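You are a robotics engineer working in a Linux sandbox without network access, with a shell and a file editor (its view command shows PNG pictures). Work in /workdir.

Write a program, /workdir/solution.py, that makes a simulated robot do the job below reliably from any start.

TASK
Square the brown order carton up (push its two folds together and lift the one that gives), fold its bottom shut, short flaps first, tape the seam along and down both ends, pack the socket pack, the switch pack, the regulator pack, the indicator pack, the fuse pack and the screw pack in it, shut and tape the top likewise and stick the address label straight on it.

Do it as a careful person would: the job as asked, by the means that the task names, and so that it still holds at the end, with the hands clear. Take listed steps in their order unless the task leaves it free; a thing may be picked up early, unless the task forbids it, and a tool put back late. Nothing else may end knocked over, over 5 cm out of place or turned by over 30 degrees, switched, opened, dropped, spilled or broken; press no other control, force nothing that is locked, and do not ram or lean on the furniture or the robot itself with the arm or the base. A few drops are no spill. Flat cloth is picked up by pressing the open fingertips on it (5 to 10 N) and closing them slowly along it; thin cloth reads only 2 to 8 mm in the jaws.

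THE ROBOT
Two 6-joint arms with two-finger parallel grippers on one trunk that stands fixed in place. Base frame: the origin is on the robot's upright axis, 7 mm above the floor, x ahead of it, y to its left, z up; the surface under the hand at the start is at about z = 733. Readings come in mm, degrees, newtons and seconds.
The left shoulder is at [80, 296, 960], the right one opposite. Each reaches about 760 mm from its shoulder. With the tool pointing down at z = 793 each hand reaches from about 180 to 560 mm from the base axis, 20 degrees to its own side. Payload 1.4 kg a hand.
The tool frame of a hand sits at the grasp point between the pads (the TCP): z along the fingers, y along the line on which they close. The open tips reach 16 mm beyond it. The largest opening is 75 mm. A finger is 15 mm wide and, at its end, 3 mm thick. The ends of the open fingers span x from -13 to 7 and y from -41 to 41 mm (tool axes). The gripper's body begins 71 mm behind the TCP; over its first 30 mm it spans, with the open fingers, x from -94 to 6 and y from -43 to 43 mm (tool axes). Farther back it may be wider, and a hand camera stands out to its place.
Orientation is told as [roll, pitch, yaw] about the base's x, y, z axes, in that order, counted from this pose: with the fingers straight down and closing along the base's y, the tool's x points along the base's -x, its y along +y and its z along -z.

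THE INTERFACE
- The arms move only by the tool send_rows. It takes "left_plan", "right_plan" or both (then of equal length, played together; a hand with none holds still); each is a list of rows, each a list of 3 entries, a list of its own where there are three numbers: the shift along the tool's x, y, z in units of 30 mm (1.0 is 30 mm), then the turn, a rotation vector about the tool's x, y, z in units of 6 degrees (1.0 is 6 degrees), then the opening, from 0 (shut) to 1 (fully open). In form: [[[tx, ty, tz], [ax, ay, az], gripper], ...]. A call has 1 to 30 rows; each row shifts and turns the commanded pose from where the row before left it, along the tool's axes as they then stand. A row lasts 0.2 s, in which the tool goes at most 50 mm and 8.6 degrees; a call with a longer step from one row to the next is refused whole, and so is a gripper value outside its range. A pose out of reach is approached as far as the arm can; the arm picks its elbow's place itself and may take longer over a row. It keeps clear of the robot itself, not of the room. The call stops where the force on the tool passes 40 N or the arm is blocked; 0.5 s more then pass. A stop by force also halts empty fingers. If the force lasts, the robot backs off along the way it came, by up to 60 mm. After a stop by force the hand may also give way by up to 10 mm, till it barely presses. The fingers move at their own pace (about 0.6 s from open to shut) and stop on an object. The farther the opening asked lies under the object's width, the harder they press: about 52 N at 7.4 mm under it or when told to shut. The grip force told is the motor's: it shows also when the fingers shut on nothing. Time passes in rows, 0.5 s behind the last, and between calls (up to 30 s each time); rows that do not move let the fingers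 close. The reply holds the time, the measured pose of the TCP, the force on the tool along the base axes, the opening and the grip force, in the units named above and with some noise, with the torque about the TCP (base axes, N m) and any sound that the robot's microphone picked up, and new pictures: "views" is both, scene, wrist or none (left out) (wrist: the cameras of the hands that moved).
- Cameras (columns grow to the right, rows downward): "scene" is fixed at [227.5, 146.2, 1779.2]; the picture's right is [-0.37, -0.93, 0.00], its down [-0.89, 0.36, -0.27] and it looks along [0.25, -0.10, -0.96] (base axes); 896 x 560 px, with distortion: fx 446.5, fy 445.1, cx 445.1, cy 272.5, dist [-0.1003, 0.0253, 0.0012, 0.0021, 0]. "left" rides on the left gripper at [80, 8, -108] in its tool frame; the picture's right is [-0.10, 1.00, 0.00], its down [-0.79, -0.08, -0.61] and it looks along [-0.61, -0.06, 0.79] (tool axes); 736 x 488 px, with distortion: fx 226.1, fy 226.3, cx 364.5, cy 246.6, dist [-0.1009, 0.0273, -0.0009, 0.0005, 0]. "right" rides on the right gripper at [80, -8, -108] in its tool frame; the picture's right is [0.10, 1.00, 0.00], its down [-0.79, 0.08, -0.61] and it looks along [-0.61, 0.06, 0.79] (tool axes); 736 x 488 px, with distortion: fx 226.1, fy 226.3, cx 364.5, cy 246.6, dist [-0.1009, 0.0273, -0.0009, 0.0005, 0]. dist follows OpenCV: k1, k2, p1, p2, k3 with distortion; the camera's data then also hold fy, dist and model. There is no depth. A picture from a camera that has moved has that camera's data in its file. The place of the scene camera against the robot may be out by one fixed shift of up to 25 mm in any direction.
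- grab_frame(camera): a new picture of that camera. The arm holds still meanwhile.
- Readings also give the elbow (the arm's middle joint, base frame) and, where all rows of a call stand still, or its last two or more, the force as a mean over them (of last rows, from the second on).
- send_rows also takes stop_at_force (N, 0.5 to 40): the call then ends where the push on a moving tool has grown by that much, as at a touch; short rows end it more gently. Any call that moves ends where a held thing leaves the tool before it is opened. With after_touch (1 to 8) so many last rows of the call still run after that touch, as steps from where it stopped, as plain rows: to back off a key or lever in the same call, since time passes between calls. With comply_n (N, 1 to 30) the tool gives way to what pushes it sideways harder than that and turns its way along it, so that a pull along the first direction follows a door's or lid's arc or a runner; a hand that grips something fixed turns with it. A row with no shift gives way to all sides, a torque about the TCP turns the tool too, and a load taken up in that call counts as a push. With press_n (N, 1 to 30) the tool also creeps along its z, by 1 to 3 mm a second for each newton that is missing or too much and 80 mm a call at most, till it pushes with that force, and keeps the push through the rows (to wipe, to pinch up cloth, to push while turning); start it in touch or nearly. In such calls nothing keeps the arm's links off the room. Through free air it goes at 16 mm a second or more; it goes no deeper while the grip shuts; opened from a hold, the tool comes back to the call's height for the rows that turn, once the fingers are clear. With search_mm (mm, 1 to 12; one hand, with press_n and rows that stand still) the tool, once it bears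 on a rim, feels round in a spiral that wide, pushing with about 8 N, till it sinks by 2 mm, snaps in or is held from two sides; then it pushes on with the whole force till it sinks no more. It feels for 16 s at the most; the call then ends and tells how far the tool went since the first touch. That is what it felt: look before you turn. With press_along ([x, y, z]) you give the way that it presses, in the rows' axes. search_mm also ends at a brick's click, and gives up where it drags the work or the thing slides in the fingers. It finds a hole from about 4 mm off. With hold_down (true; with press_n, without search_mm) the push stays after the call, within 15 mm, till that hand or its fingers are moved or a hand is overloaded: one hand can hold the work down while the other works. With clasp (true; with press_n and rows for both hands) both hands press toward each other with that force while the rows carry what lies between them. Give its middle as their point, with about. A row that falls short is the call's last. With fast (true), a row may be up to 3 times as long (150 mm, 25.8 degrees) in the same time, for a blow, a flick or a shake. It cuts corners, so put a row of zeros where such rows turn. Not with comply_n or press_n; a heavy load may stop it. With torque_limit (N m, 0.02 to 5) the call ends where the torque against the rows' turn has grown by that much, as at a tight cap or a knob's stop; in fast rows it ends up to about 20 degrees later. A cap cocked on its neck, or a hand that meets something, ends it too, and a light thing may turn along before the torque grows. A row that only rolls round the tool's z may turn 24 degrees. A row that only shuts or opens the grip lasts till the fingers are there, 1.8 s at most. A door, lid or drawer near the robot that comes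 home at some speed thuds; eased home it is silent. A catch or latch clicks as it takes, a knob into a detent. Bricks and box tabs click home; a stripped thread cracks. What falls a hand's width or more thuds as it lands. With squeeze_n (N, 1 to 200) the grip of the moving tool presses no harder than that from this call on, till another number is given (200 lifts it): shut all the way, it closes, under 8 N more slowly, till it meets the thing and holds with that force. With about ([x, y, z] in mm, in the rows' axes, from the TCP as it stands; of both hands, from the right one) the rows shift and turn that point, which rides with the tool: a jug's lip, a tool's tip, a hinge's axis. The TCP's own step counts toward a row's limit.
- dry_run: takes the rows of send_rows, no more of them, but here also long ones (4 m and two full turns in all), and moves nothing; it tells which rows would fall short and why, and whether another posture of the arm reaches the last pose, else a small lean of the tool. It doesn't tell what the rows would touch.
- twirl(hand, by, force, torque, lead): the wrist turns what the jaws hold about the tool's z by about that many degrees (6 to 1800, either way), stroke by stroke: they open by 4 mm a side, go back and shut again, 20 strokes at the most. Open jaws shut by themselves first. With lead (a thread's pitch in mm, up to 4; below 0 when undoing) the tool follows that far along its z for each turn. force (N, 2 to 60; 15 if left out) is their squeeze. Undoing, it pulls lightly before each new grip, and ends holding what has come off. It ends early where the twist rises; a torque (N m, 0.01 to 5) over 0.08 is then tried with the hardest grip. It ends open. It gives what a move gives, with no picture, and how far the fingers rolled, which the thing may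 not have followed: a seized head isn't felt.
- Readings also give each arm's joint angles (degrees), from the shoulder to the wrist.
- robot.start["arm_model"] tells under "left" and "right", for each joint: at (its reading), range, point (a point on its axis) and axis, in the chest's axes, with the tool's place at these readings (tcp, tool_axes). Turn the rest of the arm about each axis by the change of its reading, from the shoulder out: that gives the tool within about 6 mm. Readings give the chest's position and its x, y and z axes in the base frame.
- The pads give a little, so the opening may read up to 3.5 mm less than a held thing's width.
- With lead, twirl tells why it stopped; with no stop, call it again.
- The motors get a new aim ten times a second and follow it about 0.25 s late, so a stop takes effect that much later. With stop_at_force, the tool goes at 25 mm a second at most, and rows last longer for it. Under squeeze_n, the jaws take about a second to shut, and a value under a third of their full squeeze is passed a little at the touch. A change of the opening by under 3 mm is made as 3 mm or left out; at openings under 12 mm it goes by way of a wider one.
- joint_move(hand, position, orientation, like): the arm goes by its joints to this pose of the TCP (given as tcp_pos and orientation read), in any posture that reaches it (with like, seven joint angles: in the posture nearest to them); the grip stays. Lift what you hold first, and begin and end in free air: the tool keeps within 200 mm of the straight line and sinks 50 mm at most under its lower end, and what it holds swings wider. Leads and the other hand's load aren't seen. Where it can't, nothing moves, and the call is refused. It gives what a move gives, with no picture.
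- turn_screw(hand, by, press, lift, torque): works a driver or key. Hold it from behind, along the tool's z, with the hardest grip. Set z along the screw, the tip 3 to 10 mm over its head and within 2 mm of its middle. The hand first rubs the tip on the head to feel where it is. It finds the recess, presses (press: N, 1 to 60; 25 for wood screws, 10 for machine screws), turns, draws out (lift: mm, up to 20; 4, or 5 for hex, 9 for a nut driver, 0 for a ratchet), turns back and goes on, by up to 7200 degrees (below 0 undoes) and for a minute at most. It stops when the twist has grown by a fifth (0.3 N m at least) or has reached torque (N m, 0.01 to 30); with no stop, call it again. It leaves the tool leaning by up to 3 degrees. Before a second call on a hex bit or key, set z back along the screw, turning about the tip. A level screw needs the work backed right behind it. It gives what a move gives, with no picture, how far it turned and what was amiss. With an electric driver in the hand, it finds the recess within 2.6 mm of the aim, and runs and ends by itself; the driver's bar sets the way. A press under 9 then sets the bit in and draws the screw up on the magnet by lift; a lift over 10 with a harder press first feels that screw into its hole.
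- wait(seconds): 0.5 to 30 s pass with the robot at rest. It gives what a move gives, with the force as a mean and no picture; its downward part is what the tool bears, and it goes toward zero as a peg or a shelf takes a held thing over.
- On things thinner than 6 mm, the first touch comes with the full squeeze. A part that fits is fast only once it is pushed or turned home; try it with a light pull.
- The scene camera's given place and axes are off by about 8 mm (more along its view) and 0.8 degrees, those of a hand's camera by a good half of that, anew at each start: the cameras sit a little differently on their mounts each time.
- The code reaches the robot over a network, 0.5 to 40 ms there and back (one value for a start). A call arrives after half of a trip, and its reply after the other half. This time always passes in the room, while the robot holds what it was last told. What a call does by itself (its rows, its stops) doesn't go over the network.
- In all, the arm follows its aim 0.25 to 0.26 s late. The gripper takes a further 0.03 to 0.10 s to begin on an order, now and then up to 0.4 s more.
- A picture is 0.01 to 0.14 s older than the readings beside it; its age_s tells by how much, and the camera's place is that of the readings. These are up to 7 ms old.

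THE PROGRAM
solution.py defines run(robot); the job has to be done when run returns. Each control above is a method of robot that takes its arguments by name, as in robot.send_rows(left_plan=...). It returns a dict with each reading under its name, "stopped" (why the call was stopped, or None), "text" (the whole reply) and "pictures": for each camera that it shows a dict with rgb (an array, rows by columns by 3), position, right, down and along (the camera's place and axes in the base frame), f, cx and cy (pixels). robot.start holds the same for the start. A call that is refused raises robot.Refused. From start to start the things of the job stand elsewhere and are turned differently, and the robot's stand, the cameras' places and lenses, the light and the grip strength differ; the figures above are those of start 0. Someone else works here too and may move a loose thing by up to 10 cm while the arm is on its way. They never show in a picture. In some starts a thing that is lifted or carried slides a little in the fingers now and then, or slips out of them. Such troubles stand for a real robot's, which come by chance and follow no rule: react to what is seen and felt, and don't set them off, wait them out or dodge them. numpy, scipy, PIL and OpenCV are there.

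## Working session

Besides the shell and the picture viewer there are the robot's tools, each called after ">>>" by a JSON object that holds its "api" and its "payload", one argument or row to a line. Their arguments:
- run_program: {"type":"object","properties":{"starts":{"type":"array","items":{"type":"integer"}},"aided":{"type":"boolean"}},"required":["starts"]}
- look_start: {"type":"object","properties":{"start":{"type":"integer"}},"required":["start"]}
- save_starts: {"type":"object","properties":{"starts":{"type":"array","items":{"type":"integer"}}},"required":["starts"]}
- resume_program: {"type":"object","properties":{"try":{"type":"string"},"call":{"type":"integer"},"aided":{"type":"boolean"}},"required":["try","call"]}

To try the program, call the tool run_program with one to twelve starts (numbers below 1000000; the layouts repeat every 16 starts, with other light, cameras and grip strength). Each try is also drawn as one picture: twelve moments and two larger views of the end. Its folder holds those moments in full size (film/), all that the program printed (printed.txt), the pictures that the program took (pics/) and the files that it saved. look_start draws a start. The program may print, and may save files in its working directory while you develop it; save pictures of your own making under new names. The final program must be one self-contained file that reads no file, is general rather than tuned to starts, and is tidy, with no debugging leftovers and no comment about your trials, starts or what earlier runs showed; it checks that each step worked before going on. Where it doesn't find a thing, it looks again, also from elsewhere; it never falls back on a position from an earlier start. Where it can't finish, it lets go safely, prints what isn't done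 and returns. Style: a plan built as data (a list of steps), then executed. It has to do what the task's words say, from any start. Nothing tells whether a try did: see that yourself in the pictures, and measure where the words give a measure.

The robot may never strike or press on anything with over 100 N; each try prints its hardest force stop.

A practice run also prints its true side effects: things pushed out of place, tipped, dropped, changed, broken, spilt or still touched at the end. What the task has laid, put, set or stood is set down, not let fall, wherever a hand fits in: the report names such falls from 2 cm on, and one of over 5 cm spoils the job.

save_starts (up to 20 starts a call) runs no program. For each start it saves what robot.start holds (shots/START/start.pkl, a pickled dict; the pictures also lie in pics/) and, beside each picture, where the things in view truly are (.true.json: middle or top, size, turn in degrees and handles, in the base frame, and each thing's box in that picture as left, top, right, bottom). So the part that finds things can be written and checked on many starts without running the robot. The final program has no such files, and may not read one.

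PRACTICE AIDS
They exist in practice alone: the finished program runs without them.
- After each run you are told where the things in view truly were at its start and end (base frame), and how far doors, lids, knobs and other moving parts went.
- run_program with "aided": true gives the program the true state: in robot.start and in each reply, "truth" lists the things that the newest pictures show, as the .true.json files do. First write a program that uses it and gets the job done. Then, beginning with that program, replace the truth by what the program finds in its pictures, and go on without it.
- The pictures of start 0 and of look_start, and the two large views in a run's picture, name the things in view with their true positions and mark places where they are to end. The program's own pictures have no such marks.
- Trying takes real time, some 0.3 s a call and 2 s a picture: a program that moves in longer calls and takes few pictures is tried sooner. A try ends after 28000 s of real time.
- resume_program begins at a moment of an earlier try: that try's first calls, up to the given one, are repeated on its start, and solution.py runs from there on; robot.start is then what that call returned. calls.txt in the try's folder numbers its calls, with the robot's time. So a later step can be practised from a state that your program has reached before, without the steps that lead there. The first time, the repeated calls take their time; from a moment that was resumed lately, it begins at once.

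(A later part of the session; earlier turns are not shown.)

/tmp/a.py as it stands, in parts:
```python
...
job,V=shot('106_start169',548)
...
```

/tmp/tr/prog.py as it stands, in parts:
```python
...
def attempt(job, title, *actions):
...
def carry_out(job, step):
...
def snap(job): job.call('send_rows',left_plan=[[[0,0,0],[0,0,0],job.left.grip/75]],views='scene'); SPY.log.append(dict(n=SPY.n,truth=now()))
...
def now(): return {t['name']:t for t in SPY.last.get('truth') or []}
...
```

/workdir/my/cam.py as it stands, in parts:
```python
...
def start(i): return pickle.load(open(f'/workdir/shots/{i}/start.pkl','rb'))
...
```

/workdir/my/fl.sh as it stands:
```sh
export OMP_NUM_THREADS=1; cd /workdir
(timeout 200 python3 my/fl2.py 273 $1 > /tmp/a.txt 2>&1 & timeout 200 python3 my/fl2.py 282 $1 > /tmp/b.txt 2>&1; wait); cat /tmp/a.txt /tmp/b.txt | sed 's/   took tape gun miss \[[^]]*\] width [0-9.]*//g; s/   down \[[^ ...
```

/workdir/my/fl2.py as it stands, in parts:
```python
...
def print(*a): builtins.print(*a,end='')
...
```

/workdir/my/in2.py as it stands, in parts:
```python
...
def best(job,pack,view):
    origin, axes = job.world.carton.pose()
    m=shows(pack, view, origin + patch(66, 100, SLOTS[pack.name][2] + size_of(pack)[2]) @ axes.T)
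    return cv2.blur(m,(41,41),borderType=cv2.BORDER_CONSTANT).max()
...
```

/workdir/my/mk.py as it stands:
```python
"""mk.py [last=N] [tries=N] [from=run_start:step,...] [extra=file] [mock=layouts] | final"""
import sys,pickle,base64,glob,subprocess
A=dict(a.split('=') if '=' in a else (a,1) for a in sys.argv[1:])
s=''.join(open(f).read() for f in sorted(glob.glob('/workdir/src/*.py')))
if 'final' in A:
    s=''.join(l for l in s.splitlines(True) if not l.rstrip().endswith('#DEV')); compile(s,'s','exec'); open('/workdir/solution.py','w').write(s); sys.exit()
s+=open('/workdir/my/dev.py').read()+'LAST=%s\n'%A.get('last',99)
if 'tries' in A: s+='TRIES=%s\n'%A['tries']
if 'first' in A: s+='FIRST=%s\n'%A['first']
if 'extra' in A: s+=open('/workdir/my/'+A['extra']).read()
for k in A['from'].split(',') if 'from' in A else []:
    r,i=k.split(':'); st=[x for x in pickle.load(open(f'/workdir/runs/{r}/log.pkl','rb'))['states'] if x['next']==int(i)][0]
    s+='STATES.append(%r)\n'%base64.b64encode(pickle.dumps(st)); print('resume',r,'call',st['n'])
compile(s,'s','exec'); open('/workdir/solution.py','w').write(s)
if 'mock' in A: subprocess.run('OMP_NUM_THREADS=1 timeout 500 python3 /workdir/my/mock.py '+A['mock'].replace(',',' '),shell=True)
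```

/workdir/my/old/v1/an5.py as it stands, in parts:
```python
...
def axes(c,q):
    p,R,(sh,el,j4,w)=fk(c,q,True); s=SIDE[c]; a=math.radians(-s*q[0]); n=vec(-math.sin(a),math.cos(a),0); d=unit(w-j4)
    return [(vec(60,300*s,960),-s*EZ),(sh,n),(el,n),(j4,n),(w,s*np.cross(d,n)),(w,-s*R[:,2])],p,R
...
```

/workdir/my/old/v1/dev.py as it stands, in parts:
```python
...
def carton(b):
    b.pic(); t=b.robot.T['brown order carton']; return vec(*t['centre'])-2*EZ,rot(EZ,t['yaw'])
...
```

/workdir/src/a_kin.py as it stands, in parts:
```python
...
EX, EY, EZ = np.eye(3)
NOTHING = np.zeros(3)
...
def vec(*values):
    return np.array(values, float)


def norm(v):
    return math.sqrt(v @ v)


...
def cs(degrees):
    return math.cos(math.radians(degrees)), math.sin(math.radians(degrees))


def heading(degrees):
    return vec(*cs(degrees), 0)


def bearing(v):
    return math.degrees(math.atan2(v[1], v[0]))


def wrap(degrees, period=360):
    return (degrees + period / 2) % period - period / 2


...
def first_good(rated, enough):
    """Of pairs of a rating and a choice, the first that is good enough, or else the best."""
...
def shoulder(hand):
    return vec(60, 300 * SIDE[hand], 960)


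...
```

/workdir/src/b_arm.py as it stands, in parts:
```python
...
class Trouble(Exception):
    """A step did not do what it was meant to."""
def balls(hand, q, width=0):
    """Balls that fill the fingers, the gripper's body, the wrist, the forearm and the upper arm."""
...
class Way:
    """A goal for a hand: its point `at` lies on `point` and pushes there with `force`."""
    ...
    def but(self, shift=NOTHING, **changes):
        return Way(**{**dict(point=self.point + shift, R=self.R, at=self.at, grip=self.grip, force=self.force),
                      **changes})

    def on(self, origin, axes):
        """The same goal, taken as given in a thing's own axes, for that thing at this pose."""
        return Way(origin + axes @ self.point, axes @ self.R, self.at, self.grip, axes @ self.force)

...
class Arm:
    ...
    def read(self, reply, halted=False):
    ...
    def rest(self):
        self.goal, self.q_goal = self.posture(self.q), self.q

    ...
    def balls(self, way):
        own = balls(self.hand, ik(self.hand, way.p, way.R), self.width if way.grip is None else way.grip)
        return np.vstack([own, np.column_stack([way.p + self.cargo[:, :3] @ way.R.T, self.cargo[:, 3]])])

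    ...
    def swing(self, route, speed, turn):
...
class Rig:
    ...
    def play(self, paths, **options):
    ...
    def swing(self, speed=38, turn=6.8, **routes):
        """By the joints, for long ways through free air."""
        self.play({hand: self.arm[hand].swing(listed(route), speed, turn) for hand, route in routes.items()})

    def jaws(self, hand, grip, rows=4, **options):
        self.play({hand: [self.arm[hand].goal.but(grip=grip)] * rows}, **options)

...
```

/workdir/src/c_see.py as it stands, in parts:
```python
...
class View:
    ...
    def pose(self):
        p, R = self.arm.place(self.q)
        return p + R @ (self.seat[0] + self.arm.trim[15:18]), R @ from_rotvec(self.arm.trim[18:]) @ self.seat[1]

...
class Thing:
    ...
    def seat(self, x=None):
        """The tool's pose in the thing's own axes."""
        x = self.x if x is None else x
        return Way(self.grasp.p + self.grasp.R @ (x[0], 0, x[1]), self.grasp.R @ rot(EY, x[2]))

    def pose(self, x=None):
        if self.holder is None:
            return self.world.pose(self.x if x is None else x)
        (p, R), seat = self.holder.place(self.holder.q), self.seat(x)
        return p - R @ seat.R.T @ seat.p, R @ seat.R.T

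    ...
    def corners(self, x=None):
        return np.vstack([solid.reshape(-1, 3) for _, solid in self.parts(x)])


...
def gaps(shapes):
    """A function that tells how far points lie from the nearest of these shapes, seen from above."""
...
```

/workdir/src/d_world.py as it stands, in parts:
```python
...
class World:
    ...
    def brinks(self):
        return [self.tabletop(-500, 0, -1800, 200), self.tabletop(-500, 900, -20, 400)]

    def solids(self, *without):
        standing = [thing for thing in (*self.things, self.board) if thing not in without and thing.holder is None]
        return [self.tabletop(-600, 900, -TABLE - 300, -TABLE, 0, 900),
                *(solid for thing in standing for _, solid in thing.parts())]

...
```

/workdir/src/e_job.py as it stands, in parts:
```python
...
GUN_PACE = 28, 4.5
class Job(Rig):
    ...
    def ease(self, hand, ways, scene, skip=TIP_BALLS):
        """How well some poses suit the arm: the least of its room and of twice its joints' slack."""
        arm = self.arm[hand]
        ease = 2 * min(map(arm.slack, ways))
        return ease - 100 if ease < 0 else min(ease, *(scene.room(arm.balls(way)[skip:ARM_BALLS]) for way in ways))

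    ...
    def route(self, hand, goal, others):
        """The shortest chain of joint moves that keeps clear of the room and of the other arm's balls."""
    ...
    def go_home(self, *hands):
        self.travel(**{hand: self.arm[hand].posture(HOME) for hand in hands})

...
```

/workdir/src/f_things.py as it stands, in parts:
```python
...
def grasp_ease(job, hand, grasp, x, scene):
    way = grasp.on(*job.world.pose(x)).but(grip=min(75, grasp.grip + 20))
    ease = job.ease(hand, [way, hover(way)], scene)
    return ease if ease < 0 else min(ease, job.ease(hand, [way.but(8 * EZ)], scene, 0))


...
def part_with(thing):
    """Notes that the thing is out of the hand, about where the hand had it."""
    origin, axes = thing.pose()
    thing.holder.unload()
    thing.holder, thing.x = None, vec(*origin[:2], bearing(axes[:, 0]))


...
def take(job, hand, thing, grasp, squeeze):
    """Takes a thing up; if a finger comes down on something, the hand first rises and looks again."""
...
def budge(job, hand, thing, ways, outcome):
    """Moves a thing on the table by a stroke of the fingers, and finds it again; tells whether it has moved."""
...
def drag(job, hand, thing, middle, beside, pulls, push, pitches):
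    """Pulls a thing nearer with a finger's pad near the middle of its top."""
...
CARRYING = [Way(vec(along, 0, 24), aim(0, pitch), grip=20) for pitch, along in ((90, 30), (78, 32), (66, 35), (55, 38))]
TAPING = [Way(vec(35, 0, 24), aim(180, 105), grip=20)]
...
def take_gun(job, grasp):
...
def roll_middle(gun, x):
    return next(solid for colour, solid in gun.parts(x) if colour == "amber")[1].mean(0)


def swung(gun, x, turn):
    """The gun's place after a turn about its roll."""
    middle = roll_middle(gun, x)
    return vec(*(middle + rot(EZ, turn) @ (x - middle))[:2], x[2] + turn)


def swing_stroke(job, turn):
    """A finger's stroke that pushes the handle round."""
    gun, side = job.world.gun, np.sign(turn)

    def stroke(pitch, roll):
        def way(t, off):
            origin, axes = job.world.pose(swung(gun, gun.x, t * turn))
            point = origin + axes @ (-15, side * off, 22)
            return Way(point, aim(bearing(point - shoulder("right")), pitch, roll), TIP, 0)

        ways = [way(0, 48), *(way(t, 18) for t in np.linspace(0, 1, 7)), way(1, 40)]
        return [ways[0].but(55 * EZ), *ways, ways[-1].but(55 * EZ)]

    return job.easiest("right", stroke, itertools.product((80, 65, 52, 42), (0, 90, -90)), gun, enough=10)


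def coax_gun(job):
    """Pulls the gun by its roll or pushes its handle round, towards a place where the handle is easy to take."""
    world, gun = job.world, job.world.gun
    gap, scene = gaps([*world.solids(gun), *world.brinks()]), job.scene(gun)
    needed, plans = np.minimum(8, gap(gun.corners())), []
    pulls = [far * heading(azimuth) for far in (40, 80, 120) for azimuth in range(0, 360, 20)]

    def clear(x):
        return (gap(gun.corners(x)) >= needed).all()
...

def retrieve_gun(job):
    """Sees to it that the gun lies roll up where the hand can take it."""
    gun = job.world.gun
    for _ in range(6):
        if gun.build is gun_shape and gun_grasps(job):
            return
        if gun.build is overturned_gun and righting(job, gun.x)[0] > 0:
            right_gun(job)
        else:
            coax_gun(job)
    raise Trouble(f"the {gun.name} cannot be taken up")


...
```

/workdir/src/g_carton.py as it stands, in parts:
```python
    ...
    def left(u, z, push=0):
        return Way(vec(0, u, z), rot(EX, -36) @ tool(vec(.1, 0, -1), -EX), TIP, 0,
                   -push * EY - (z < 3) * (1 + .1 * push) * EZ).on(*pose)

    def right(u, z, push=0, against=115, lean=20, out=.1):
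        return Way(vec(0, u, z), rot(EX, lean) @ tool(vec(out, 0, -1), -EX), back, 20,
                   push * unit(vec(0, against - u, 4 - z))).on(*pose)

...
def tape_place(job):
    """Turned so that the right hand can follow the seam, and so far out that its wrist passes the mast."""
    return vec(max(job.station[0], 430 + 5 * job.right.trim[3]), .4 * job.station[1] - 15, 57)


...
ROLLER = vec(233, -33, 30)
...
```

```bash
cd /workdir && python3 - <<'E'
p='src/f_things.py'; s=open(p).read()
a,b=s.index('def coax_gun'),s.index('def retrieve_gun')
s=s[:a]+'''def coaxings(job):
    """The pulls, each with a turn after it, for which the gun has room; and how far each falls short of the best."""
    world, gun = job.world, job.world.gun
    gap = gaps([*world.solids(gun), *world.brinks()])
    needed = np.minimum(8, gap(gun.corners()))
    pulls = [far * heading(azimuth) for far in (40, 80, 120) for azimuth in range(0, 360, 15)]

    def clear(x):
        return (gap(gun.corners(x)) >= needed).all()

    for pull in [NOTHING] + [pull for pull in pulls if all(clear(gun.x + t * pull) for t in (.25, .5, .75, 1))]:
        for turns in (range(0, 181, 15), range(0, -181, -15)):
            stretch = 0
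            for turn, x in zip(turns, itertools.takewhile(clear, (swung(gun, gun.x + pull, turn) for turn in turns))):
                line = (x - shoulder("right"))[:2]
                stretch = max(stretch, norm(line) - 560)
                amiss = max(70, abs(norm(line) - 400)) + max(25, abs(wrap(x[2] - bearing(line))))
                if turn or pull.any():
                    yield amiss + stretch + .2 * norm(pull) + .1 * abs(turn), pull, turn, x


def coax_gun(job):
    """Pulls the gun by its roll or pushes its handle round, towards a place where the handle is easy to take."""
    gun, scene = job.world.gun, job.scene(job.world.gun)

    def rated(amiss, pull, turn, x):
        if not pull.any() and job.ease("right", swing_stroke(job, turn), scene) < -5:
            return -np.inf, None
        easy = max(grasp_ease(job, "right", grasp.but(-40 * EX), x, scene) for grasp in CARRYING) > 8
        return 60 * easy - amiss, (pull, turn)

    _, plan = first_good(itertools.starmap(rated, sorted(coaxings(job), key=lambda plan: plan[0])[:40]), 0)
    if plan is None:
        raise Trouble(f"the {gun.name} is hemmed in")
    pull, turn = plan
    print('  !coax', gun.x, pull, turn)  #DEV
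    if pull.any():
        drag(job, "right", gun, roll_middle(gun, gun.x), 60, [pull], 13, (80, 60, 38, 32))
    else:
        budge(job, "right", gun, swing_stroke(job, turn), swung(gun, gun.x, turn) - gun.x)


'''+s[b:]
s=s.replace('itertools.product((80, 65, 52, 42), (0, 90, -90))','itertools.product((80, 65, 52, 42, 34), (0, 90, -90))')
open(p,'w').write(s)
E
sed -i 's/s\/park /s\/!ease right -*[0-9]* \/\/g; s\/park /' my/fl.sh; bash my/fl.sh 14 | grep -vE "^[0-9]+ [0-9]+ [a-z_]+ \[[^]]*\] (park|SWUNG)"
cat > my/x_drop.py <<'E'
# practice: let the gun go on its way to the taping pose, then retrieve it
def after(job):
    W=job.world; gun=W.gun; rng=np.random.default_rng(int(abs(SPY.start['right_tcp_pos'][0])*10))
    take_gun(job,TAPING[0]); c,s=cs(8); seat,axes=gun.seat(),np.array([(0,-s,-c),(0,-c,s),(-1,0,0)]).T
    goal=Way(vec(0,-165,185),axes@seat.R,(ROLLER-seat.p)@seat.R,0).on(*W.pose(tape_place(job)))
    job.go_home('left'); path=job.right.swing(job.route('right',goal,job.left.balls(job.left.goal)),*GUN_PACE)
    gap=gaps([W.feeder.corners(),W.carton.corners()]); ks=list(range(int(.5*len(path)),len(path)))
    k=max(ks,key=lambda k:min(110,gap(path[k].p))+20*rng.random())
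    job.play({'right':path[:k]}); print('drop at',k,len(path),gun.pose()[0],100*gun.pose()[1][:,0]); part_with(gun); job.jaws('right',45,6); job.right.rest()
    attempt(job,'look',let_go); print('LIES',gun.build.__name__,gun.x,now().get('red tape gun',{}).get('centre')); snap(job)
    print('RESULT',carry_out(job,('retrieve',park_gun)),gun.build.__name__,gun.x); job.go_home('right'); snap(job)
E
python3 my/mk.py last=1 tries=2 extra=x_drop.py
```

```text
273 0 over [609 -205 -30] c [-80 0 0] 15 SWUNG OK 1s
273 3 over [796 -417 155] c [-116 31 0] -135 c [-77 21 0] -165 c [0 0 0] -165 SWUNG OK 3s
273 5 over [581 -104 -97] c [-0 -120 0] 75 c [0 0 0] 75 SWUNG OK 2s
273 7 over [627 -151 -118] c [-31 -116 0] 105 c [0 0 0] 105 SWUNG OK 2s
273 8 gun_ [642 -371 83] c [-28 28 0] -60 park !leaning [57 -21 -79] OK 1s
273 9 over [742 -224 119] c [-60 -104 0] -90 !route right -31 (0, 15, 1) [16, -4] [647 -117 839] FAIL the right hand has no free way 3s
273 11 over [611 -355 91] c [0 0 0] -75 SWUNG OK 1s
273 13 over [647 -267 88] c [-40 -69 0] -60 !route right 0 (0, 1) [16, 5] [644 -152 839] !route right 4 (0, 1) [5, 5] [644 -152 839] c [0 0 0] -60 SWUNG OK 1s
282 0 over [740 -75 -88] c [-85 -85 0] 75 c [-69 -40 0] 75 c [0 0 0] 75 SWUNG OK 3s
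282 2 gun_ [711 -96 -134] c [-31 -116 0] 120 c [-69 -40 0] 105 c [0 0 0] 105 park OK 3s
282 3 over [687 -219 -116] c [-77 -21 0] 105 c [0 0 0] 105 SWUNG OK 3s
282 5 over [778 -321 137] c [-116 -31 0] -120 c [-57 -57 0] -120 c [0 0 0] -120 SWUNG OK 3s
282 6 gun_ [647 -186 -139] c [-40 -69 0] 120 park !leaning [-21 0 -98] OK 2s
282 7 over [792 -304 -152] c [-120 0 0] 135 c [-57 -57 0] 120 c [0 0 0] 120 SWUNG OK 3s
282 8 gun_ [739 -251 157] c [-104 -60 0] -135 c [-20 -35 0] -135 park !leaning [-21 0 -98] OK 3s
282 9 over [847 -346 171] c [-120 0 0] -150 c [-116 -31 0] 165 c [0 0 0] 165 SWUNG OK 4s
282 10 gun_ [672 -317 78] c [-57 57 0] -45 !route right -8 (0, 1) [16, -11] [615 -197 836] !near -11 !route right 4 (0, 1) [-11, -11] [615 -197 836] !near -11 !near -16 !near -10 park !leaning [57 -21
282 12 gun_ [728 -330 -177] c [-116 -31 0] 180 park !leaning [-21 0 -98] OK 2s
282 13 over [789 -344 130] c [-120 0 0] -105 c [-69 -40 0] -105 c [0 0 0] -105 SWUNG OK 4s
```

>>> {"api": "run_program", "payload": {
  "starts": [288,289,291,294,296,297,298,300],
  "aided": true
}}

```text
start 288: the program ran to its end; ended at 302 s after 130 calls; force stops 0; side effects: none; picture: runs/129_start288/film.png
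truly, at the start (base frame, mm): brown order carton middle [371.0, 13.0, 735.0], turned -99.0 degrees; socket pack middle [683.0, 281.0, 755.0], turned 1.0 degrees; brown order carton inside top [325.0, 21.0, 811.0], turned -99.0 degrees; switch pack middle [332.0, 279.0, 755.0], turned -162.0 degrees; regulator pack middle [335.0, 189.0, 754.0], turned -93.0 degrees; indicator pack middle [407.0, 377.0, 747.0], turned -108.0 degrees; fuse pack middle [540.0, 165.0, 749.0], turned 12.0 degrees; screw pack middle [500.0, 303.0, 748.0], turned -99.0 degrees; address label middle [388.0, -504.0, 808.0], turned -93.0 degrees; brown order carton back wall middle [348.0, -135.0, 744.0], turned to 178.0 degrees (shut 90.0, open 0.0); brown order carton back bottom flap middle [257.0, -120.0, 744.0], turned to 0.0 degrees (shut 90.0, open 0.0); brown order carton front bottom flap middle [281.0, 28.0, 735.0], turned to 0.0 degrees (shut 90.0, open 0.0); brown order carton left wall middle [377.0, 48.0, 741.0], turned to 2.0 degrees (shut 90.0, open 0.0); brown order carton left bottom flap middle [290.0, 62.0, 741.0], turned to 0.0 degrees (shut 90.0, open 0.0); brown order carton back top flap middle [438.0, -149.0, 744.0], turned to 0.0 degrees (shut 90.0, open 0.0); brown order carton front top flap middle [461.0, -1.0, 735.0], turned to 0.0 degrees (shut 90.0, open 0.0)
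truly, at the end (base frame, mm): brown order carton middle [371.0, 13.0, 735.0], turned -99.0 degrees; socket pack middle [683.0, 281.0, 755.0], turned 1.0 degrees; brown order carton inside top [325.0, 21.0, 811.0], turned -99.0 degrees; switch pack middle [332.0, 279.0, 755.0], turned -162.0 degrees; regulator pack middle [335.0, 189.0, 754.0], turned -93.0 degrees; indicator pack middle [407.0, 377.0, 747.0], turned -108.0 degrees; fuse pack middle [540.0, 165.0, 749.0], turned 12.0 degrees; screw pack middle [500.0, 303.0, 748.0], turned -99.0 degrees; address label middle [388.0, -504.0, 808.0], turned -93.0 degrees; label feeder middle [414.0, -505.0, 770.0], turned -93.0 degrees; red tape gun middle [563.0, -396.0, 762.0], turned -151.0 degrees; brown order carton back bottom flap middle [257.0, -120.0, 744.0], turned to 0.0 degrees (shut 90.0, open 0.0); brown order carton back wall middle [348.0, -135.0, 744.0], turned to 178.0 degrees (shut 90.0, open 0.0); brown order carton front bottom flap middle [281.0, 28.0, 735.0], turned to 0.0 degrees (shut 90.0, open 0.0); brown order carton right top flap middle [429.0, -183.0, 737.0], turned to -0.0 degrees (shut 90.0, open 0.0); brown order carton left bottom flap middle [290.0, 62.0, 741.0], turned to 0.0 degrees (shut 90.0, open 0.0)
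truly, parts that move: brown order carton back wall turns from 90 (shut) to 0 (open) degrees: 178 at the start, 178 to 178 on the way, 178 at the end; brown order carton back bottom flap turns from 90 (shut) to 0 (open) degrees: 0 at the start, 0 to 0 on the way, 0 at the end; brown order carton front bottom flap turns from 90 (shut) to 0 (open) degrees: 0 at the start, 0 to 0 on the way, 0 at the end; brown order carton left wall turns from 90 (shut) to 0 (open) degrees: 2 at the start, 2 to 2 on the way, 2 at the end; brown order carton left bottom flap turns from 90 (shut) to 0 (open) degrees: 0 at the start, 0 to 0 on the way, 0 at the end; brown order carton back top flap turns from 90 (shut) to 0 (open) degrees: 0 at the start, 0 to 0 on the way, 0 at the end; brown order carton front top flap turns from 90 (shut) to 0 (open) degrees: 0 at the start, 0 to 0 on the way, 0 at the end; brown order carton left top flap turns from 90 (shut) to 0 (open) degrees: 0 at the start, 0 to 0 on the way, 0 at the end

start 289: the program ran to its end; ended at 152 s after 62 calls; force stops 0; side effects: do gun is still touched; picture: runs/129_start289/film.png
truly, at the start (base frame, mm): brown order carton middle [482.0, 87.0, 745.0], turned -107.0 degrees; socket pack middle [334.0, 183.0, 765.0], turned -130.0 degrees; brown order carton inside top [437.0, 101.0, 822.0], turned -107.0 degrees; switch pack middle [494.0, 296.0, 765.0], turned -165.0 degrees; regulator pack middle [672.0, 69.0, 764.0], turned 118.0 degrees; indicator pack middle [610.0, 266.0, 757.0], turned -176.0 degrees; fuse pack middle [698.0, 334.0, 759.0], turned 173.0 degrees; screw pack middle [688.0, -26.0, 758.0], turned -125.0 degrees; address label middle [605.0, -518.0, 818.0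], turned -98.0 degrees; brown order carton back bottom flap middle [350.0, -29.0, 754.0], turned to 0.0 degrees (shut 90.0, open 0.0); brown order carton right bottom flap middle [344.0, -64.0, 747.0], turned to -0.0 degrees (shut 90.0, open 0.0); brown order carton back wall middle [438.0, -56.0, 754.0], turned to 178.0 degrees (shut 90.0, open 0.0); brown order carton front bottom flap middle [394.0, 114.0, 745.0], turned to 0.0 degrees (shut 90.0, open 0.0); brown order carton back top flap middle [525.0, -83.0, 754.0], turned to 0.0 degrees (shut 90.0, open 0.0); brown order carton left bottom flap middle [408.0, 146.0, 751.0], turned to 0.0 degrees (shut 90.0, open 0.0); brown order carton left wall middle [492.0, 121.0, 751.0], turned to 2.0 degrees (shut 90.0, open 0.0)
truly, at the end (base frame, mm): brown order carton middle [482.0, 87.0, 745.0], turned -107.0 degrees; socket pack middle [334.0, 183.0, 765.0], turned -130.0 degrees; brown order carton inside top [437.0, 101.0, 822.0], turned -107.0 degrees; switch pack middle [494.0, 296.0, 765.0], turned -165.0 degrees; regulator pack middle [672.0, 69.0, 764.0], turned 118.0 degrees; indicator pack middle [610.0, 266.0, 757.0], turned -176.0 degrees; fuse pack middle [698.0, 334.0, 759.0], turned 173.0 degrees; screw pack middle [688.0, -26.0, 758.0], turned -125.0 degrees; address label middle [605.0, -518.0, 818.0], turned -98.0 degrees; red tape gun middle [655.0, -307.0, 776.0], turned -62.0 degrees; brown order carton back top flap middle [525.0, -83.0, 754.0], turned to 0.0 degrees (shut 90.0, open 0.0); label feeder middle [631.0, -522.0, 781.0], turned -98.0 degrees; brown order carton back wall middle [438.0, -56.0, 754.0], turned to 178.0 degrees (shut 90.0, open 0.0); brown order carton front top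 flap middle [569.0, 60.0, 745.0], turned to 0.0 degrees (shut 90.0, open 0.0); carton leaflet middle [854.0, -34.0, 876.0], turned -89.0 degrees; brown order carton back bottom flap middle [350.0, -29.0, 754.0], turned to 0.0 degrees (shut 90.0, open 0.0)
truly, parts that move: brown order carton back bottom flap turns from 90 (shut) to 0 (open) degrees: 0 at the start, 0 to 0 on the way, 0 at the end; brown order carton right bottom flap turns from 90 (shut) to 0 (open) degrees: -0 at the start, -0 to -0 on the way, -0 at the end; brown order carton back wall turns from 90 (shut) to 0 (open) degrees: 178 at the start, 178 to 178 on the way, 178 at the end; brown order carton front bottom flap turns from 90 (shut) to 0 (open) degrees: 0 at the start, 0 to 0 on the way, 0 at the end; brown order carton back top flap turns from 90 (shut) to 0 (open) degrees: 0 at the start, 0 to 0 on the way, 0 at the end; brown order carton left bottom flap turns from 90 (shut) to 0 (open) degrees: 0 at the start, 0 to 0 on the way, 0 at the end; brown order carton left wall turns from 90 (shut) to 0 (open) degrees: 2 at the start, 2 to 2 on the way, 2 at the end; brown order carton right wall turns from 90 (shut) to 0 (open) degrees: 2 at the start, 2 to 2 on the way, 2 at the end

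start 291: the program crashed; ended at 110 s after 44 calls; force stops 0; side effects: none; picture: runs/129_start291/film.png
truly, at the start (base frame, mm): socket pack middle [319.0, 279.0, 762.0], turned 144.0 degrees; brown order carton inside top [369.0, 22.0, 818.0], turned -114.0 degrees; switch pack middle [273.0, 141.0, 762.0], turned 161.0 degrees; regulator pack middle [410.0, 268.0, 761.0], turned -109.0 degrees; indicator pack middle [453.0, 406.0, 754.0], turned -92.0 degrees; fuse pack middle [268.0, 378.0, 756.0], turned 94.0 degrees; screw pack middle [555.0, 176.0, 755.0], turned -34.0 degrees; address label middle [388.0, -479.0, 815.0], turned -94.0 degrees; brown order carton back bottom flap middle [268.0, -97.0, 751.0], turned to 0.0 degrees (shut 90.0, open 0.0); brown order carton back wall middle [351.0, -134.0, 751.0], turned to 178.0 degrees (shut 90.0, open 0.0); brown order carton left bottom flap middle [346.0, 70.0, 748.0], turned to 0.0 degrees (shut 90.0, open 0.0); brown order carton front bottom flap middle [329.0, 40.0, 742.0], turned to 0.0 degrees (shut 90.0, open 0.0); brown order carton back top flap middle [435.0, -171.0, 751.0], turned to 0.0 degrees (shut 90.0, open 0.0); brown order carton left wall middle [426.0, 35.0, 748.0], turned to 2.0 degrees (shut 90.0, open 0.0); brown order carton front top flap middle [496.0, -34.0, 742.0], turned to 0.0 degrees (shut 90.0, open 0.0); brown order carton left top flap middle [506.0, 0.0, 748.0], turned to 0.0 degrees (shut 90.0, open 0.0)
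truly, at the end (base frame, mm): socket pack middle [319.0, 279.0, 762.0], turned 144.0 degrees; brown order carton inside top [369.0, 22.0, 818.0], turned -114.0 degrees; switch pack middle [273.0, 141.0, 762.0], turned 161.0 degrees; regulator pack middle [410.0, 268.0, 761.0], turned -109.0 degrees; indicator pack middle [453.0, 406.0, 754.0], turned -92.0 degrees; fuse pack middle [268.0, 378.0, 756.0], turned 94.0 degrees; screw pack middle [555.0, 176.0, 755.0], turned -34.0 degrees; address label middle [388.0, -479.0, 815.0], turned -94.0 degrees; brown order carton right top flap middle [417.0, -202.0, 744.0], turned to -0.0 degrees (shut 90.0, open 0.0); brown order carton back top flap middle [435.0, -171.0, 751.0], turned to 0.0 degrees (shut 90.0, open 0.0); brown order carton back wall middle [351.0, -134.0, 751.0], turned to 178.0 degrees (shut 90.0, open 0.0); brown order carton left bottom flap middle [346.0, 70.0, 748.0], turned to 0.0 degrees (shut 90.0, open 0.0); brown order carton front bottom flap middle [329.0, 40.0, 742.0], turned to 0.0 degrees (shut 90.0, open 0.0); brown order carton left wall middle [426.0, 35.0, 748.0], turned to 2.0 degrees (shut 90.0, open 0.0); brown order carton back bottom flap middle [268.0, -97.0, 751.0], turned to 0.0 degrees (shut 90.0, open 0.0); brown order carton left top flap middle [506.0, 0.0, 748.0], turned to 0.0 degrees (shut 90.0, open 0.0)
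truly, parts that move: brown order carton back bottom flap turns from 90 (shut) to 0 (open) degrees: 0 at the start, 0 to 0 on the way, 0 at the end; brown order carton back wall turns from 90 (shut) to 0 (open) degrees: 178 at the start, 178 to 178 on the way, 178 at the end; brown order carton left bottom flap turns from 90 (shut) to 0 (open) degrees: 0 at the start, 0 to 0 on the way, 0 at the end; brown order carton front bottom flap turns from 90 (shut) to 0 (open) degrees: 0 at the start, 0 to 0 on the way, 0 at the end; brown order carton back top flap turns from 90 (shut) to 0 (open) degrees: 0 at the start, 0 to 0 on the way, 0 at the end; brown order carton left wall turns from 90 (shut) to 0 (open) degrees: 2 at the start, 2 to 2 on the way, 2 at the end; brown order carton front top flap turns from 90 (shut) to 0 (open) degrees: 0 at the start, 0 to 0 on the way, 0 at the end; brown order carton left top flap turns from 90 (shut) to 0 (open) degrees: 0 at the start, 0 to 0 on the way, 0 at the end
Traceback (most recent call last):
  File "solution.py", line 2631, in run
    after(job)
    ~~~~~^^^^^
  File "solution.py", line 2640, in after
    take_gun(job,TAPING[0]); c,s=cs(8); seat,axes=gun.seat(),np.array([(0,-s,-c),(0,-c,s),(-1,0,0)]).T
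    ~~~~~~~~^^^^^^^^^^^^^^^
  File "solution.py", line 1537, in take_gun
    take(job, "right", gun, grasp, 200)
    ~~~~^^^^^^^^^^^^^^^^^^^^^^^^^^^^^^^
  File "solution.py", line 1370, in take
    arm, way = job.arm[hand], straddle(job, hand, thing, grasp)
                              ~~~~~~~~^^^^^^^^^^^^^^^^^^^^^^^^^
  File "solution.py", line 1361, in straddle
    job.approach(thing, **{hand: hover(grasp.on(*thing.pose()))})
    ~~~~~~~~~~~~^^^^^^^^^^^^^^^^^^^^^^^^^^^^^^^^^^^^^^^^^^^^^^^^^
  File "solution.py", line 1291, in approach
    raise Trouble(f"the {thing.name} lies elsewhere now")
<run_path>.Trouble: the tape gun lies elsewhere now

start 294: the program ran to its end; ended at 177 s after 74 calls; force stops 0; side effects: do gun is still touched; picture: runs/129_start294/film.png
truly, at the start (base frame, mm): brown order carton middle [427.0, 55.0, 744.0], turned -86.0 degrees; socket pack middle [499.0, 358.0, 765.0], turned -110.0 degrees; brown order carton inside top [380.0, 51.0, 821.0], turned -86.0 degrees; switch pack middle [389.0, 435.0, 765.0], turned -139.0 degrees; regulator pack middle [399.0, 272.0, 764.0], turned 33.0 degrees; indicator pack middle [494.0, 244.0, 757.0], turned -35.0 degrees; fuse pack middle [601.0, 265.0, 759.0], turned 12.0 degrees; screw pack middle [277.0, 410.0, 758.0], turned -1.0 degrees; address label middle [443.0, -443.0, 818.0], turned -88.0 degrees; brown order carton front bottom flap middle [336.0, 48.0, 744.0], turned to 0.0 degrees (shut 90.0, open 0.0); brown order carton back bottom flap middle [346.0, -101.0, 753.0], turned to 0.0 degrees (shut 90.0, open 0.0); brown order carton left bottom flap middle [338.0, 84.0, 751.0], turned to 0.0 degrees (shut 90.0, open 0.0); brown order carton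 right bottom flap middle [353.0, -136.0, 747.0], turned to -0.0 degrees (shut 90.0, open 0.0); brown order carton back wall middle [437.0, -95.0, 753.0], turned to 178.0 degrees (shut 90.0, open 0.0); brown order carton left wall middle [425.0, 90.0, 751.0], turned to 2.0 degrees (shut 90.0, open 0.0); brown order carton front top flap middle [518.0, 61.0, 744.0], turned to 0.0 degrees (shut 90.0, open 0.0)
truly, at the end (base frame, mm): brown order carton middle [427.0, 55.0, 744.0], turned -86.0 degrees; socket pack middle [499.0, 358.0, 765.0], turned -110.0 degrees; brown order carton inside top [380.0, 51.0, 821.0], turned -86.0 degrees; switch pack middle [389.0, 435.0, 765.0], turned -139.0 degrees; regulator pack middle [399.0, 272.0, 764.0], turned 33.0 degrees; indicator pack middle [494.0, 244.0, 757.0], turned -35.0 degrees; fuse pack middle [601.0, 265.0, 759.0], turned 12.0 degrees; screw pack middle [277.0, 410.0, 758.0], turned -1.0 degrees; address label middle [351.0, -670.0, 818.0], turned -71.0 degrees; red tape gun middle [448.0, -355.0, 1102.0], turned -10.0 degrees; brown order carton right wall middle [440.0, -130.0, 747.0], turned to 2.0 degrees (shut 90.0, open 0.0); brown order carton back bottom flap middle [346.0, -101.0, 753.0], turned to 0.0 degrees (shut 90.0, open 0.0); label feeder middle [376.0, -661.0, 780.0], turned -71.0 degrees; brown order carton back wall middle [437.0, -95.0, 753.0], turned to 178.0 degrees (shut 90.0, open 0.0); brown order carton right top flap middle [527.0, -124.0, 747.0], turned to -0.0 degrees (shut 90.0, open 0.0); brown order carton back top flap middle [529.0, -89.0, 753.0], turned to 0.0 degrees (shut 90.0, open 0.0)
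truly, parts that move: brown order carton front bottom flap turns from 90 (shut) to 0 (open) degrees: 0 at the start, 0 to 0 on the way, 0 at the end; brown order carton back bottom flap turns from 90 (shut) to 0 (open) degrees: 0 at the start, 0 to 0 on the way, 0 at the end; brown order carton left bottom flap turns from 90 (shut) to 0 (open) degrees: 0 at the start, 0 to 0 on the way, 0 at the end; brown order carton right bottom flap turns from 90 (shut) to 0 (open) degrees: -0 at the start, -0 to -0 on the way, -0 at the end; brown order carton back wall turns from 90 (shut) to 0 (open) degrees: 178 at the start, 178 to 178 on the way, 178 at the end; brown order carton left wall turns from 90 (shut) to 0 (open) degrees: 2 at the start, 2 to 2 on the way, 2 at the end; brown order carton front top flap turns from 90 (shut) to 0 (open) degrees: 0 at the start, 0 to 0 on the way, 0 at the end; brown order carton right top flap turns from 90 (shut) to 0 (open) degrees: -0 at the start, -0 to -0 on the way, -0 at the end

start 296: the program ran to its end; ended at 212 s after 88 calls; force stops 0; side effects: none; picture: runs/129_start296/film.png
truly, at the start (base frame, mm): brown order carton middle [393.0, 168.0, 751.0], turned -67.0 degrees; socket pack middle [450.0, 486.0, 771.0], turned -56.0 degrees; brown order carton inside top [349.0, 149.0, 827.0], turned -67.0 degrees; switch pack middle [317.0, 369.0, 771.0], turned -98.0 degrees; regulator pack middle [627.0, 375.0, 770.0], turned -23.0 degrees; indicator pack middle [718.0, 209.0, 763.0], turned 36.0 degrees; fuse pack middle [604.0, 243.0, 765.0], turned -67.0 degrees; screw pack middle [532.0, 324.0, 764.0], turned 2.0 degrees; address label middle [369.0, -438.0, 824.0], turned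 -90.0 degrees; brown order carton back bottom flap middle [368.0, -6.0, 760.0], turned to 0.0 degrees (shut 90.0, open 0.0); brown order carton front bottom flap middle [309.0, 132.0, 751.0], turned to 0.0 degrees (shut 90.0, open 0.0); brown order carton left bottom flap middle [298.0, 165.0, 757.0], turned to 0.0 degrees (shut 90.0, open 0.0); brown order carton back wall middle [452.0, 30.0, 760.0], turned to 178.0 degrees (shut 90.0, open 0.0); brown order carton left wall middle [379.0, 200.0, 757.0], turned to 2.0 degrees (shut 90.0, open 0.0); brown order carton left top flap middle [459.0, 235.0, 757.0], turned to 0.0 degrees (shut 90.0, open 0.0); brown order carton front top flap middle [476.0, 204.0, 751.0], turned to 0.0 degrees (shut 90.0, open 0.0)
truly, at the end (base frame, mm): brown order carton middle [393.0, 168.0, 751.0], turned -67.0 degrees; socket pack middle [450.0, 486.0, 771.0], turned -56.0 degrees; brown order carton inside top [349.0, 150.0, 827.0], turned -67.0 degrees; switch pack middle [317.0, 369.0, 771.0], turned -98.0 degrees; regulator pack middle [627.0, 375.0, 770.0], turned -23.0 degrees; indicator pack middle [718.0, 209.0, 763.0], turned 36.0 degrees; fuse pack middle [604.0, 243.0, 765.0], turned -67.0 degrees; screw pack middle [532.0, 324.0, 764.0], turned 2.0 degrees; address label middle [369.0, -438.0, 824.0], turned -90.0 degrees; label feeder middle [395.0, -439.0, 786.0], turned -90.0 degrees; red tape gun middle [627.0, -381.0, 778.0], turned -72.0 degrees; brown order carton right bottom flap middle [385.0, -36.0, 753.0], turned to -0.0 degrees (shut 90.0, open 0.0)
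truly, parts that move: brown order carton back bottom flap turns from 90 (shut) to 0 (open) degrees: 0 at the start, 0 to 0 on the way, 0 at the end; brown order carton front bottom flap turns from 90 (shut) to 0 (open) degrees: 0 at the start, 0 to 0 on the way, 0 at the end; brown order carton left bottom flap turns from 90 (shut) to 0 (open) degrees: 0 at the start, 0 to 0 on the way, 0 at the end; brown order carton back wall turns from 90 (shut) to 0 (open) degrees: 178 at the start, 178 to 178 on the way, 178 at the end; brown order carton left wall turns from 90 (shut) to 0 (open) degrees: 2 at the start, 2 to 2 on the way, 2 at the end; brown order carton left top flap turns from 90 (shut) to 0 (open) degrees: 0 at the start, 0 to 0 on the way, 0 at the end; brown order carton front top flap turns from 90 (shut) to 0 (open) degrees: 0 at the start, 0 to 0 on the way, 0 at the end; brown order carton right bottom flap turns from 90 (shut) to 0 (open) degrees: -0 at the start, -0 to -0 on the way, -0 at the end

start 297: the program ran to its end; ended at 95 s after 37 calls; force stops 0; side effects: do gun is still touched; picture: runs/129_start297/film.png
truly, at the start (base frame, mm): brown order carton middle [393.0, 2.0, 735.0], turned -93.0 degrees; socket pack middle [305.0, 208.0, 755.0], turned -88.0 degrees; brown order carton inside top [346.0, 5.0, 811.0], turned -93.0 degrees; switch pack middle [317.0, 401.0, 755.0], turned 124.0 degrees; regulator pack middle [598.0, 79.0, 754.0], turned 57.0 degrees; indicator pack middle [490.0, 281.0, 747.0], turned 145.0 degrees; fuse pack middle [420.0, 174.0, 749.0], turned -61.0 degrees; screw pack middle [608.0, 161.0, 748.0], turned -24.0 degrees; address label middle [438.0, -506.0, 808.0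], turned -93.0 degrees; brown order carton left bottom flap middle [308.0, 42.0, 741.0], turned to 0.0 degrees (shut 90.0, open 0.0); brown order carton back bottom flap middle [293.0, -142.0, 744.0], turned to 0.0 degrees (shut 90.0, open 0.0); brown order carton left wall middle [395.0, 37.0, 741.0], turned to 2.0 degrees (shut 90.0, open 0.0); brown order carton front bottom flap middle [302.0, 7.0, 735.0], turned to 0.0 degrees (shut 90.0, open 0.0); brown order carton right bottom flap middle [295.0, -178.0, 737.0], turned to -0.0 degrees (shut 90.0, open 0.0); brown order carton back wall middle [384.0, -148.0, 744.0], turned to 178.0 degrees (shut 90.0, open 0.0); brown order carton left top flap middle [482.0, 32.0, 741.0], turned to 0.0 degrees (shut 90.0, open 0.0)
truly, at the end (base frame, mm): socket pack middle [305.0, 208.0, 755.0], turned -88.0 degrees; brown order carton inside top [346.0, 5.0, 811.0], turned -93.0 degrees; switch pack middle [317.0, 401.0, 755.0], turned 124.0 degrees; regulator pack middle [598.0, 79.0, 754.0], turned 57.0 degrees; indicator pack middle [490.0, 281.0, 747.0], turned 145.0 degrees; fuse pack middle [420.0, 174.0, 749.0], turned -61.0 degrees; screw pack middle [608.0, 161.0, 748.0], turned -24.0 degrees; address label middle [438.0, -506.0, 808.0], turned -93.0 degrees; red tape gun middle [266.0, -639.0, 881.0], turned -1.0 degrees; label feeder middle [464.0, -508.0, 770.0], turned -93.0 degrees
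truly, parts that move: brown order carton left bottom flap turns from 90 (shut) to 0 (open) degrees: 0 at the start, 0 to 0 on the way, 0 at the end; brown order carton back bottom flap turns from 90 (shut) to 0 (open) degrees: 0 at the start, 0 to 0 on the way, 0 at the end; brown order carton left wall turns from 90 (shut) to 0 (open) degrees: 2 at the start, 2 to 2 on the way, 2 at the end; brown order carton front bottom flap turns from 90 (shut) to 0 (open) degrees: 0 at the start, 0 to 0 on the way, 0 at the end; brown order carton right bottom flap turns from 90 (shut) to 0 (open) degrees: -0 at the start, -0 to -0 on the way, -0 at the end; brown order carton back wall turns from 90 (shut) to 0 (open) degrees: 178 at the start, 178 to 178 on the way, 178 at the end; brown order carton left top flap turns from 90 (shut) to 0 (open) degrees: 0 at the start, 0 to 0 on the way, 0 at the end; brown order carton right wall turns from 90 (shut) to 0 (open) degrees: 2 at the start, 2 to 2 on the way, 2 at the end

start 298: the program ran to its end; ended at 189 s after 82 calls; force stops 0; side effects: none; picture: runs/129_start298/film.png
truly, at the start (base frame, mm): brown order carton middle [489.0, 69.0, 736.0], turned -88.0 degrees; socket pack middle [602.0, 272.0, 756.0], turned 158.0 degrees; brown order carton inside top [442.0, 67.0, 813.0], turned -88.0 degrees; switch pack middle [410.0, 289.0, 756.0], turned -162.0 degrees; regulator pack middle [705.0, 265.0, 755.0], turned -99.0 degrees; indicator pack middle [496.0, 355.0, 748.0], turned 168.0 degrees; fuse pack middle [696.0, 123.0, 750.0], turned -18.0 degrees; screw pack middle [704.0, 338.0, 749.0], turned 59.0 degrees; address label middle [525.0, -463.0, 810.0], turned -125.0 degrees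; brown order carton back bottom flap middle [404.0, -84.0, 745.0], turned to 0.0 degrees (shut 90.0, open 0.0); brown order carton front bottom flap middle [397.0, 65.0, 736.0], turned to 0.0 degrees (shut 90.0, open 0.0); brown order carton left bottom flap middle [400.0, 101.0, 743.0], turned to 0.0 degrees (shut 90.0, open 0.0); brown order carton back wall middle [495.0, -81.0, 745.0], turned to 178.0 degrees (shut 90.0, open 0.0); brown order carton left wall middle [487.0, 104.0, 743.0], turned to 2.0 degrees (shut 90.0, open 0.0); brown order carton back top flap middle [586.0, -77.0, 745.0], turned to 0.0 degrees (shut 90.0, open 0.0); brown order carton left top flap middle [575.0, 108.0, 743.0], turned to 0.0 degrees (shut 90.0, open 0.0)
truly, at the end (base frame, mm): brown order carton middle [476.0, 75.0, 736.0], turned -93.0 degrees; socket pack middle [602.0, 272.0, 756.0], turned 158.0 degrees; switch pack middle [410.0, 289.0, 756.0], turned -162.0 degrees; regulator pack middle [705.0, 265.0, 755.0], turned -99.0 degrees; indicator pack middle [496.0, 355.0, 748.0], turned 168.0 degrees; fuse pack middle [696.0, 123.0, 750.0], turned -18.0 degrees; screw pack middle [704.0, 338.0, 749.0], turned 59.0 degrees; address label middle [502.0, -611.0, 810.0], turned -71.0 degrees; red tape gun middle [525.0, -448.0, 763.0], turned -113.0 degrees; label feeder middle [527.0, -603.0, 772.0], turned -71.0 degrees; brown order carton right wall middle [465.0, -110.0, 739.0], turned to 2.0 degrees (shut 90.0, open 0.0); brown order carton back bottom flap middle [376.0, -69.0, 745.0], turned to 0.0 degrees (shut 90.0, open 0.0); brown order carton back wall middle [467.0, -75.0, 745.0], turned to 178.0 degrees (shut 90.0, open 0.0); brown order carton right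 top flap middle [552.0, -115.0, 739.0], turned to -0.1 degrees (shut 90.0, open 0.0)
truly, parts that move: brown order carton back bottom flap turns from 90 (shut) to 0 (open) degrees: 0 at the start, 0 to 0 on the way, 0 at the end; brown order carton front bottom flap turns from 90 (shut) to 0 (open) degrees: 0 at the start, 0 to 0.5 on the way, 0.5 at the end; brown order carton left bottom flap turns from 90 (shut) to 0 (open) degrees: 0 at the start, -0.1 to 0 on the way, -0.1 at the end; brown order carton back wall turns from 90 (shut) to 0 (open) degrees: 178 at the start, 178 to 178 on the way, 178 at the end; brown order carton left wall turns from 90 (shut) to 0 (open) degrees: 2 at the start, 2 to 2 on the way, 2 at the end; brown order carton back top flap turns from 90 (shut) to 0 (open) degrees: 0 at the start, -0.5 to 0.5 on the way, 0.5 at the end; brown order carton left top flap turns from 90 (shut) to 0 (open) degrees: 0 at the start, 0 to 0 on the way, 0 at the end; brown order carton front top flap turns from 90 (shut) to 0 (open) degrees: 0 at the start, 0 to 0.2 on the way, 0.2 at the end

start 300: the program ran to its end; ended at 100 s after 39 calls; force stops 0; side effects: none; picture: runs/129_start300/film.png
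truly, at the start (base frame, mm): brown order carton middle [356.0, 48.0, 746.0], turned -82.0 degrees; socket pack middle [352.0, 236.0, 766.0], turned 82.0 degrees; brown order carton inside top [310.0, 42.0, 823.0], turned -82.0 degrees; switch pack middle [344.0, 477.0, 766.0], turned -52.0 degrees; regulator pack middle [481.0, 269.0, 765.0], turned -144.0 degrees; indicator pack middle [505.0, 408.0, 758.0], turned 131.0 degrees; fuse pack middle [632.0, 131.0, 760.0], turned -121.0 degrees; screw pack middle [595.0, 283.0, 759.0], turned 53.0 degrees; address label middle [628.0, -434.0, 819.0], turned -87.0 degrees; brown order carton back bottom flap middle [286.0, -113.0, 755.0], turned to 0.0 degrees (shut 90.0, open 0.0); brown order carton front bottom flap middle [266.0, 35.0, 746.0], turned to 0.0 degrees (shut 90.0, open 0.0); brown order carton back wall middle [377.0, -100.0, 755.0], turned to 178.0 degrees (shut 90.0, open 0.0); brown order carton left bottom flap middle [265.0, 71.0, 753.0], turned to 0.0 degrees (shut 90.0, open 0.0); brown order carton left wall middle [352.0, 83.0, 753.0], turned to 2.0 degrees (shut 90.0, open 0.0); brown order carton back top flap middle [467.0, -88.0, 755.0], turned to 0.0 degrees (shut 90.0, open 0.0); brown order carton front top flap middle [447.0, 61.0, 746.0], turned to 0.0 degrees (shut 90.0, open 0.0)
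truly, at the end (base frame, mm): brown order carton middle [356.0, 48.0, 746.0], turned -82.0 degrees; socket pack middle [352.0, 236.0, 766.0], turned 82.0 degrees; brown order carton inside top [310.0, 42.0, 823.0], turned -82.0 degrees; switch pack middle [344.0, 477.0, 766.0], turned -52.0 degrees; regulator pack middle [481.0, 269.0, 765.0], turned -144.0 degrees; indicator pack middle [505.0, 408.0, 758.0], turned 131.0 degrees; fuse pack middle [632.0, 131.0, 760.0], turned -121.0 degrees; screw pack middle [595.0, 283.0, 759.0], turned 53.0 degrees; address label middle [648.0, -479.0, 819.0], turned -111.0 degrees; red tape gun middle [668.0, -307.0, 773.0], turned -40.0 degrees; label feeder middle [672.0, -488.0, 782.0], turned -111.0 degrees; brown order carton back top flap middle [467.0, -88.0, 755.0], turned to 0.0 degrees (shut 90.0, open 0.0); carton leaflet middle [818.0, -77.0, 877.0], turned -83.0 degrees; brown order carton back wall middle [377.0, -100.0, 755.0], turned to 178.0 degrees (shut 90.0, open 0.0); brown order carton back bottom flap middle [286.0, -113.0, 755.0], turned to 0.0 degrees (shut 90.0, open 0.0); brown order carton front top flap middle [447.0, 61.0, 746.0], turned to 0.0 degrees (shut 90.0, open 0.0)
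truly, parts that move: brown order carton back bottom flap turns from 90 (shut) to 0 (open) degrees: 0 at the start, 0 to 0 on the way, 0 at the end; brown order carton front bottom flap turns from 90 (shut) to 0 (open) degrees: 0 at the start, 0 to 0 on the way, 0 at the end; brown order carton back wall turns from 90 (shut) to 0 (open) degrees: 178 at the start, 178 to 178 on the way, 178 at the end; brown order carton left bottom flap turns from 90 (shut) to 0 (open) degrees: 0 at the start, 0 to 0 on the way, 0 at the end; brown order carton left wall turns from 90 (shut) to 0 (open) degrees: 2 at the start, 2 to 2 on the way, 2 at the end; brown order carton back top flap turns from 90 (shut) to 0 (open) degrees: 0 at the start, 0 to 0 on the way, 0 at the end; brown order carton front top flap turns from 90 (shut) to 0 (open) degrees: 0 at the start, 0 to 0 on the way, 0 at the end; brown order carton left top flap turns from 90 (shut) to 0 (open) degrees: 0 at the start, 0 to 0 on the way, 0 at the end
```

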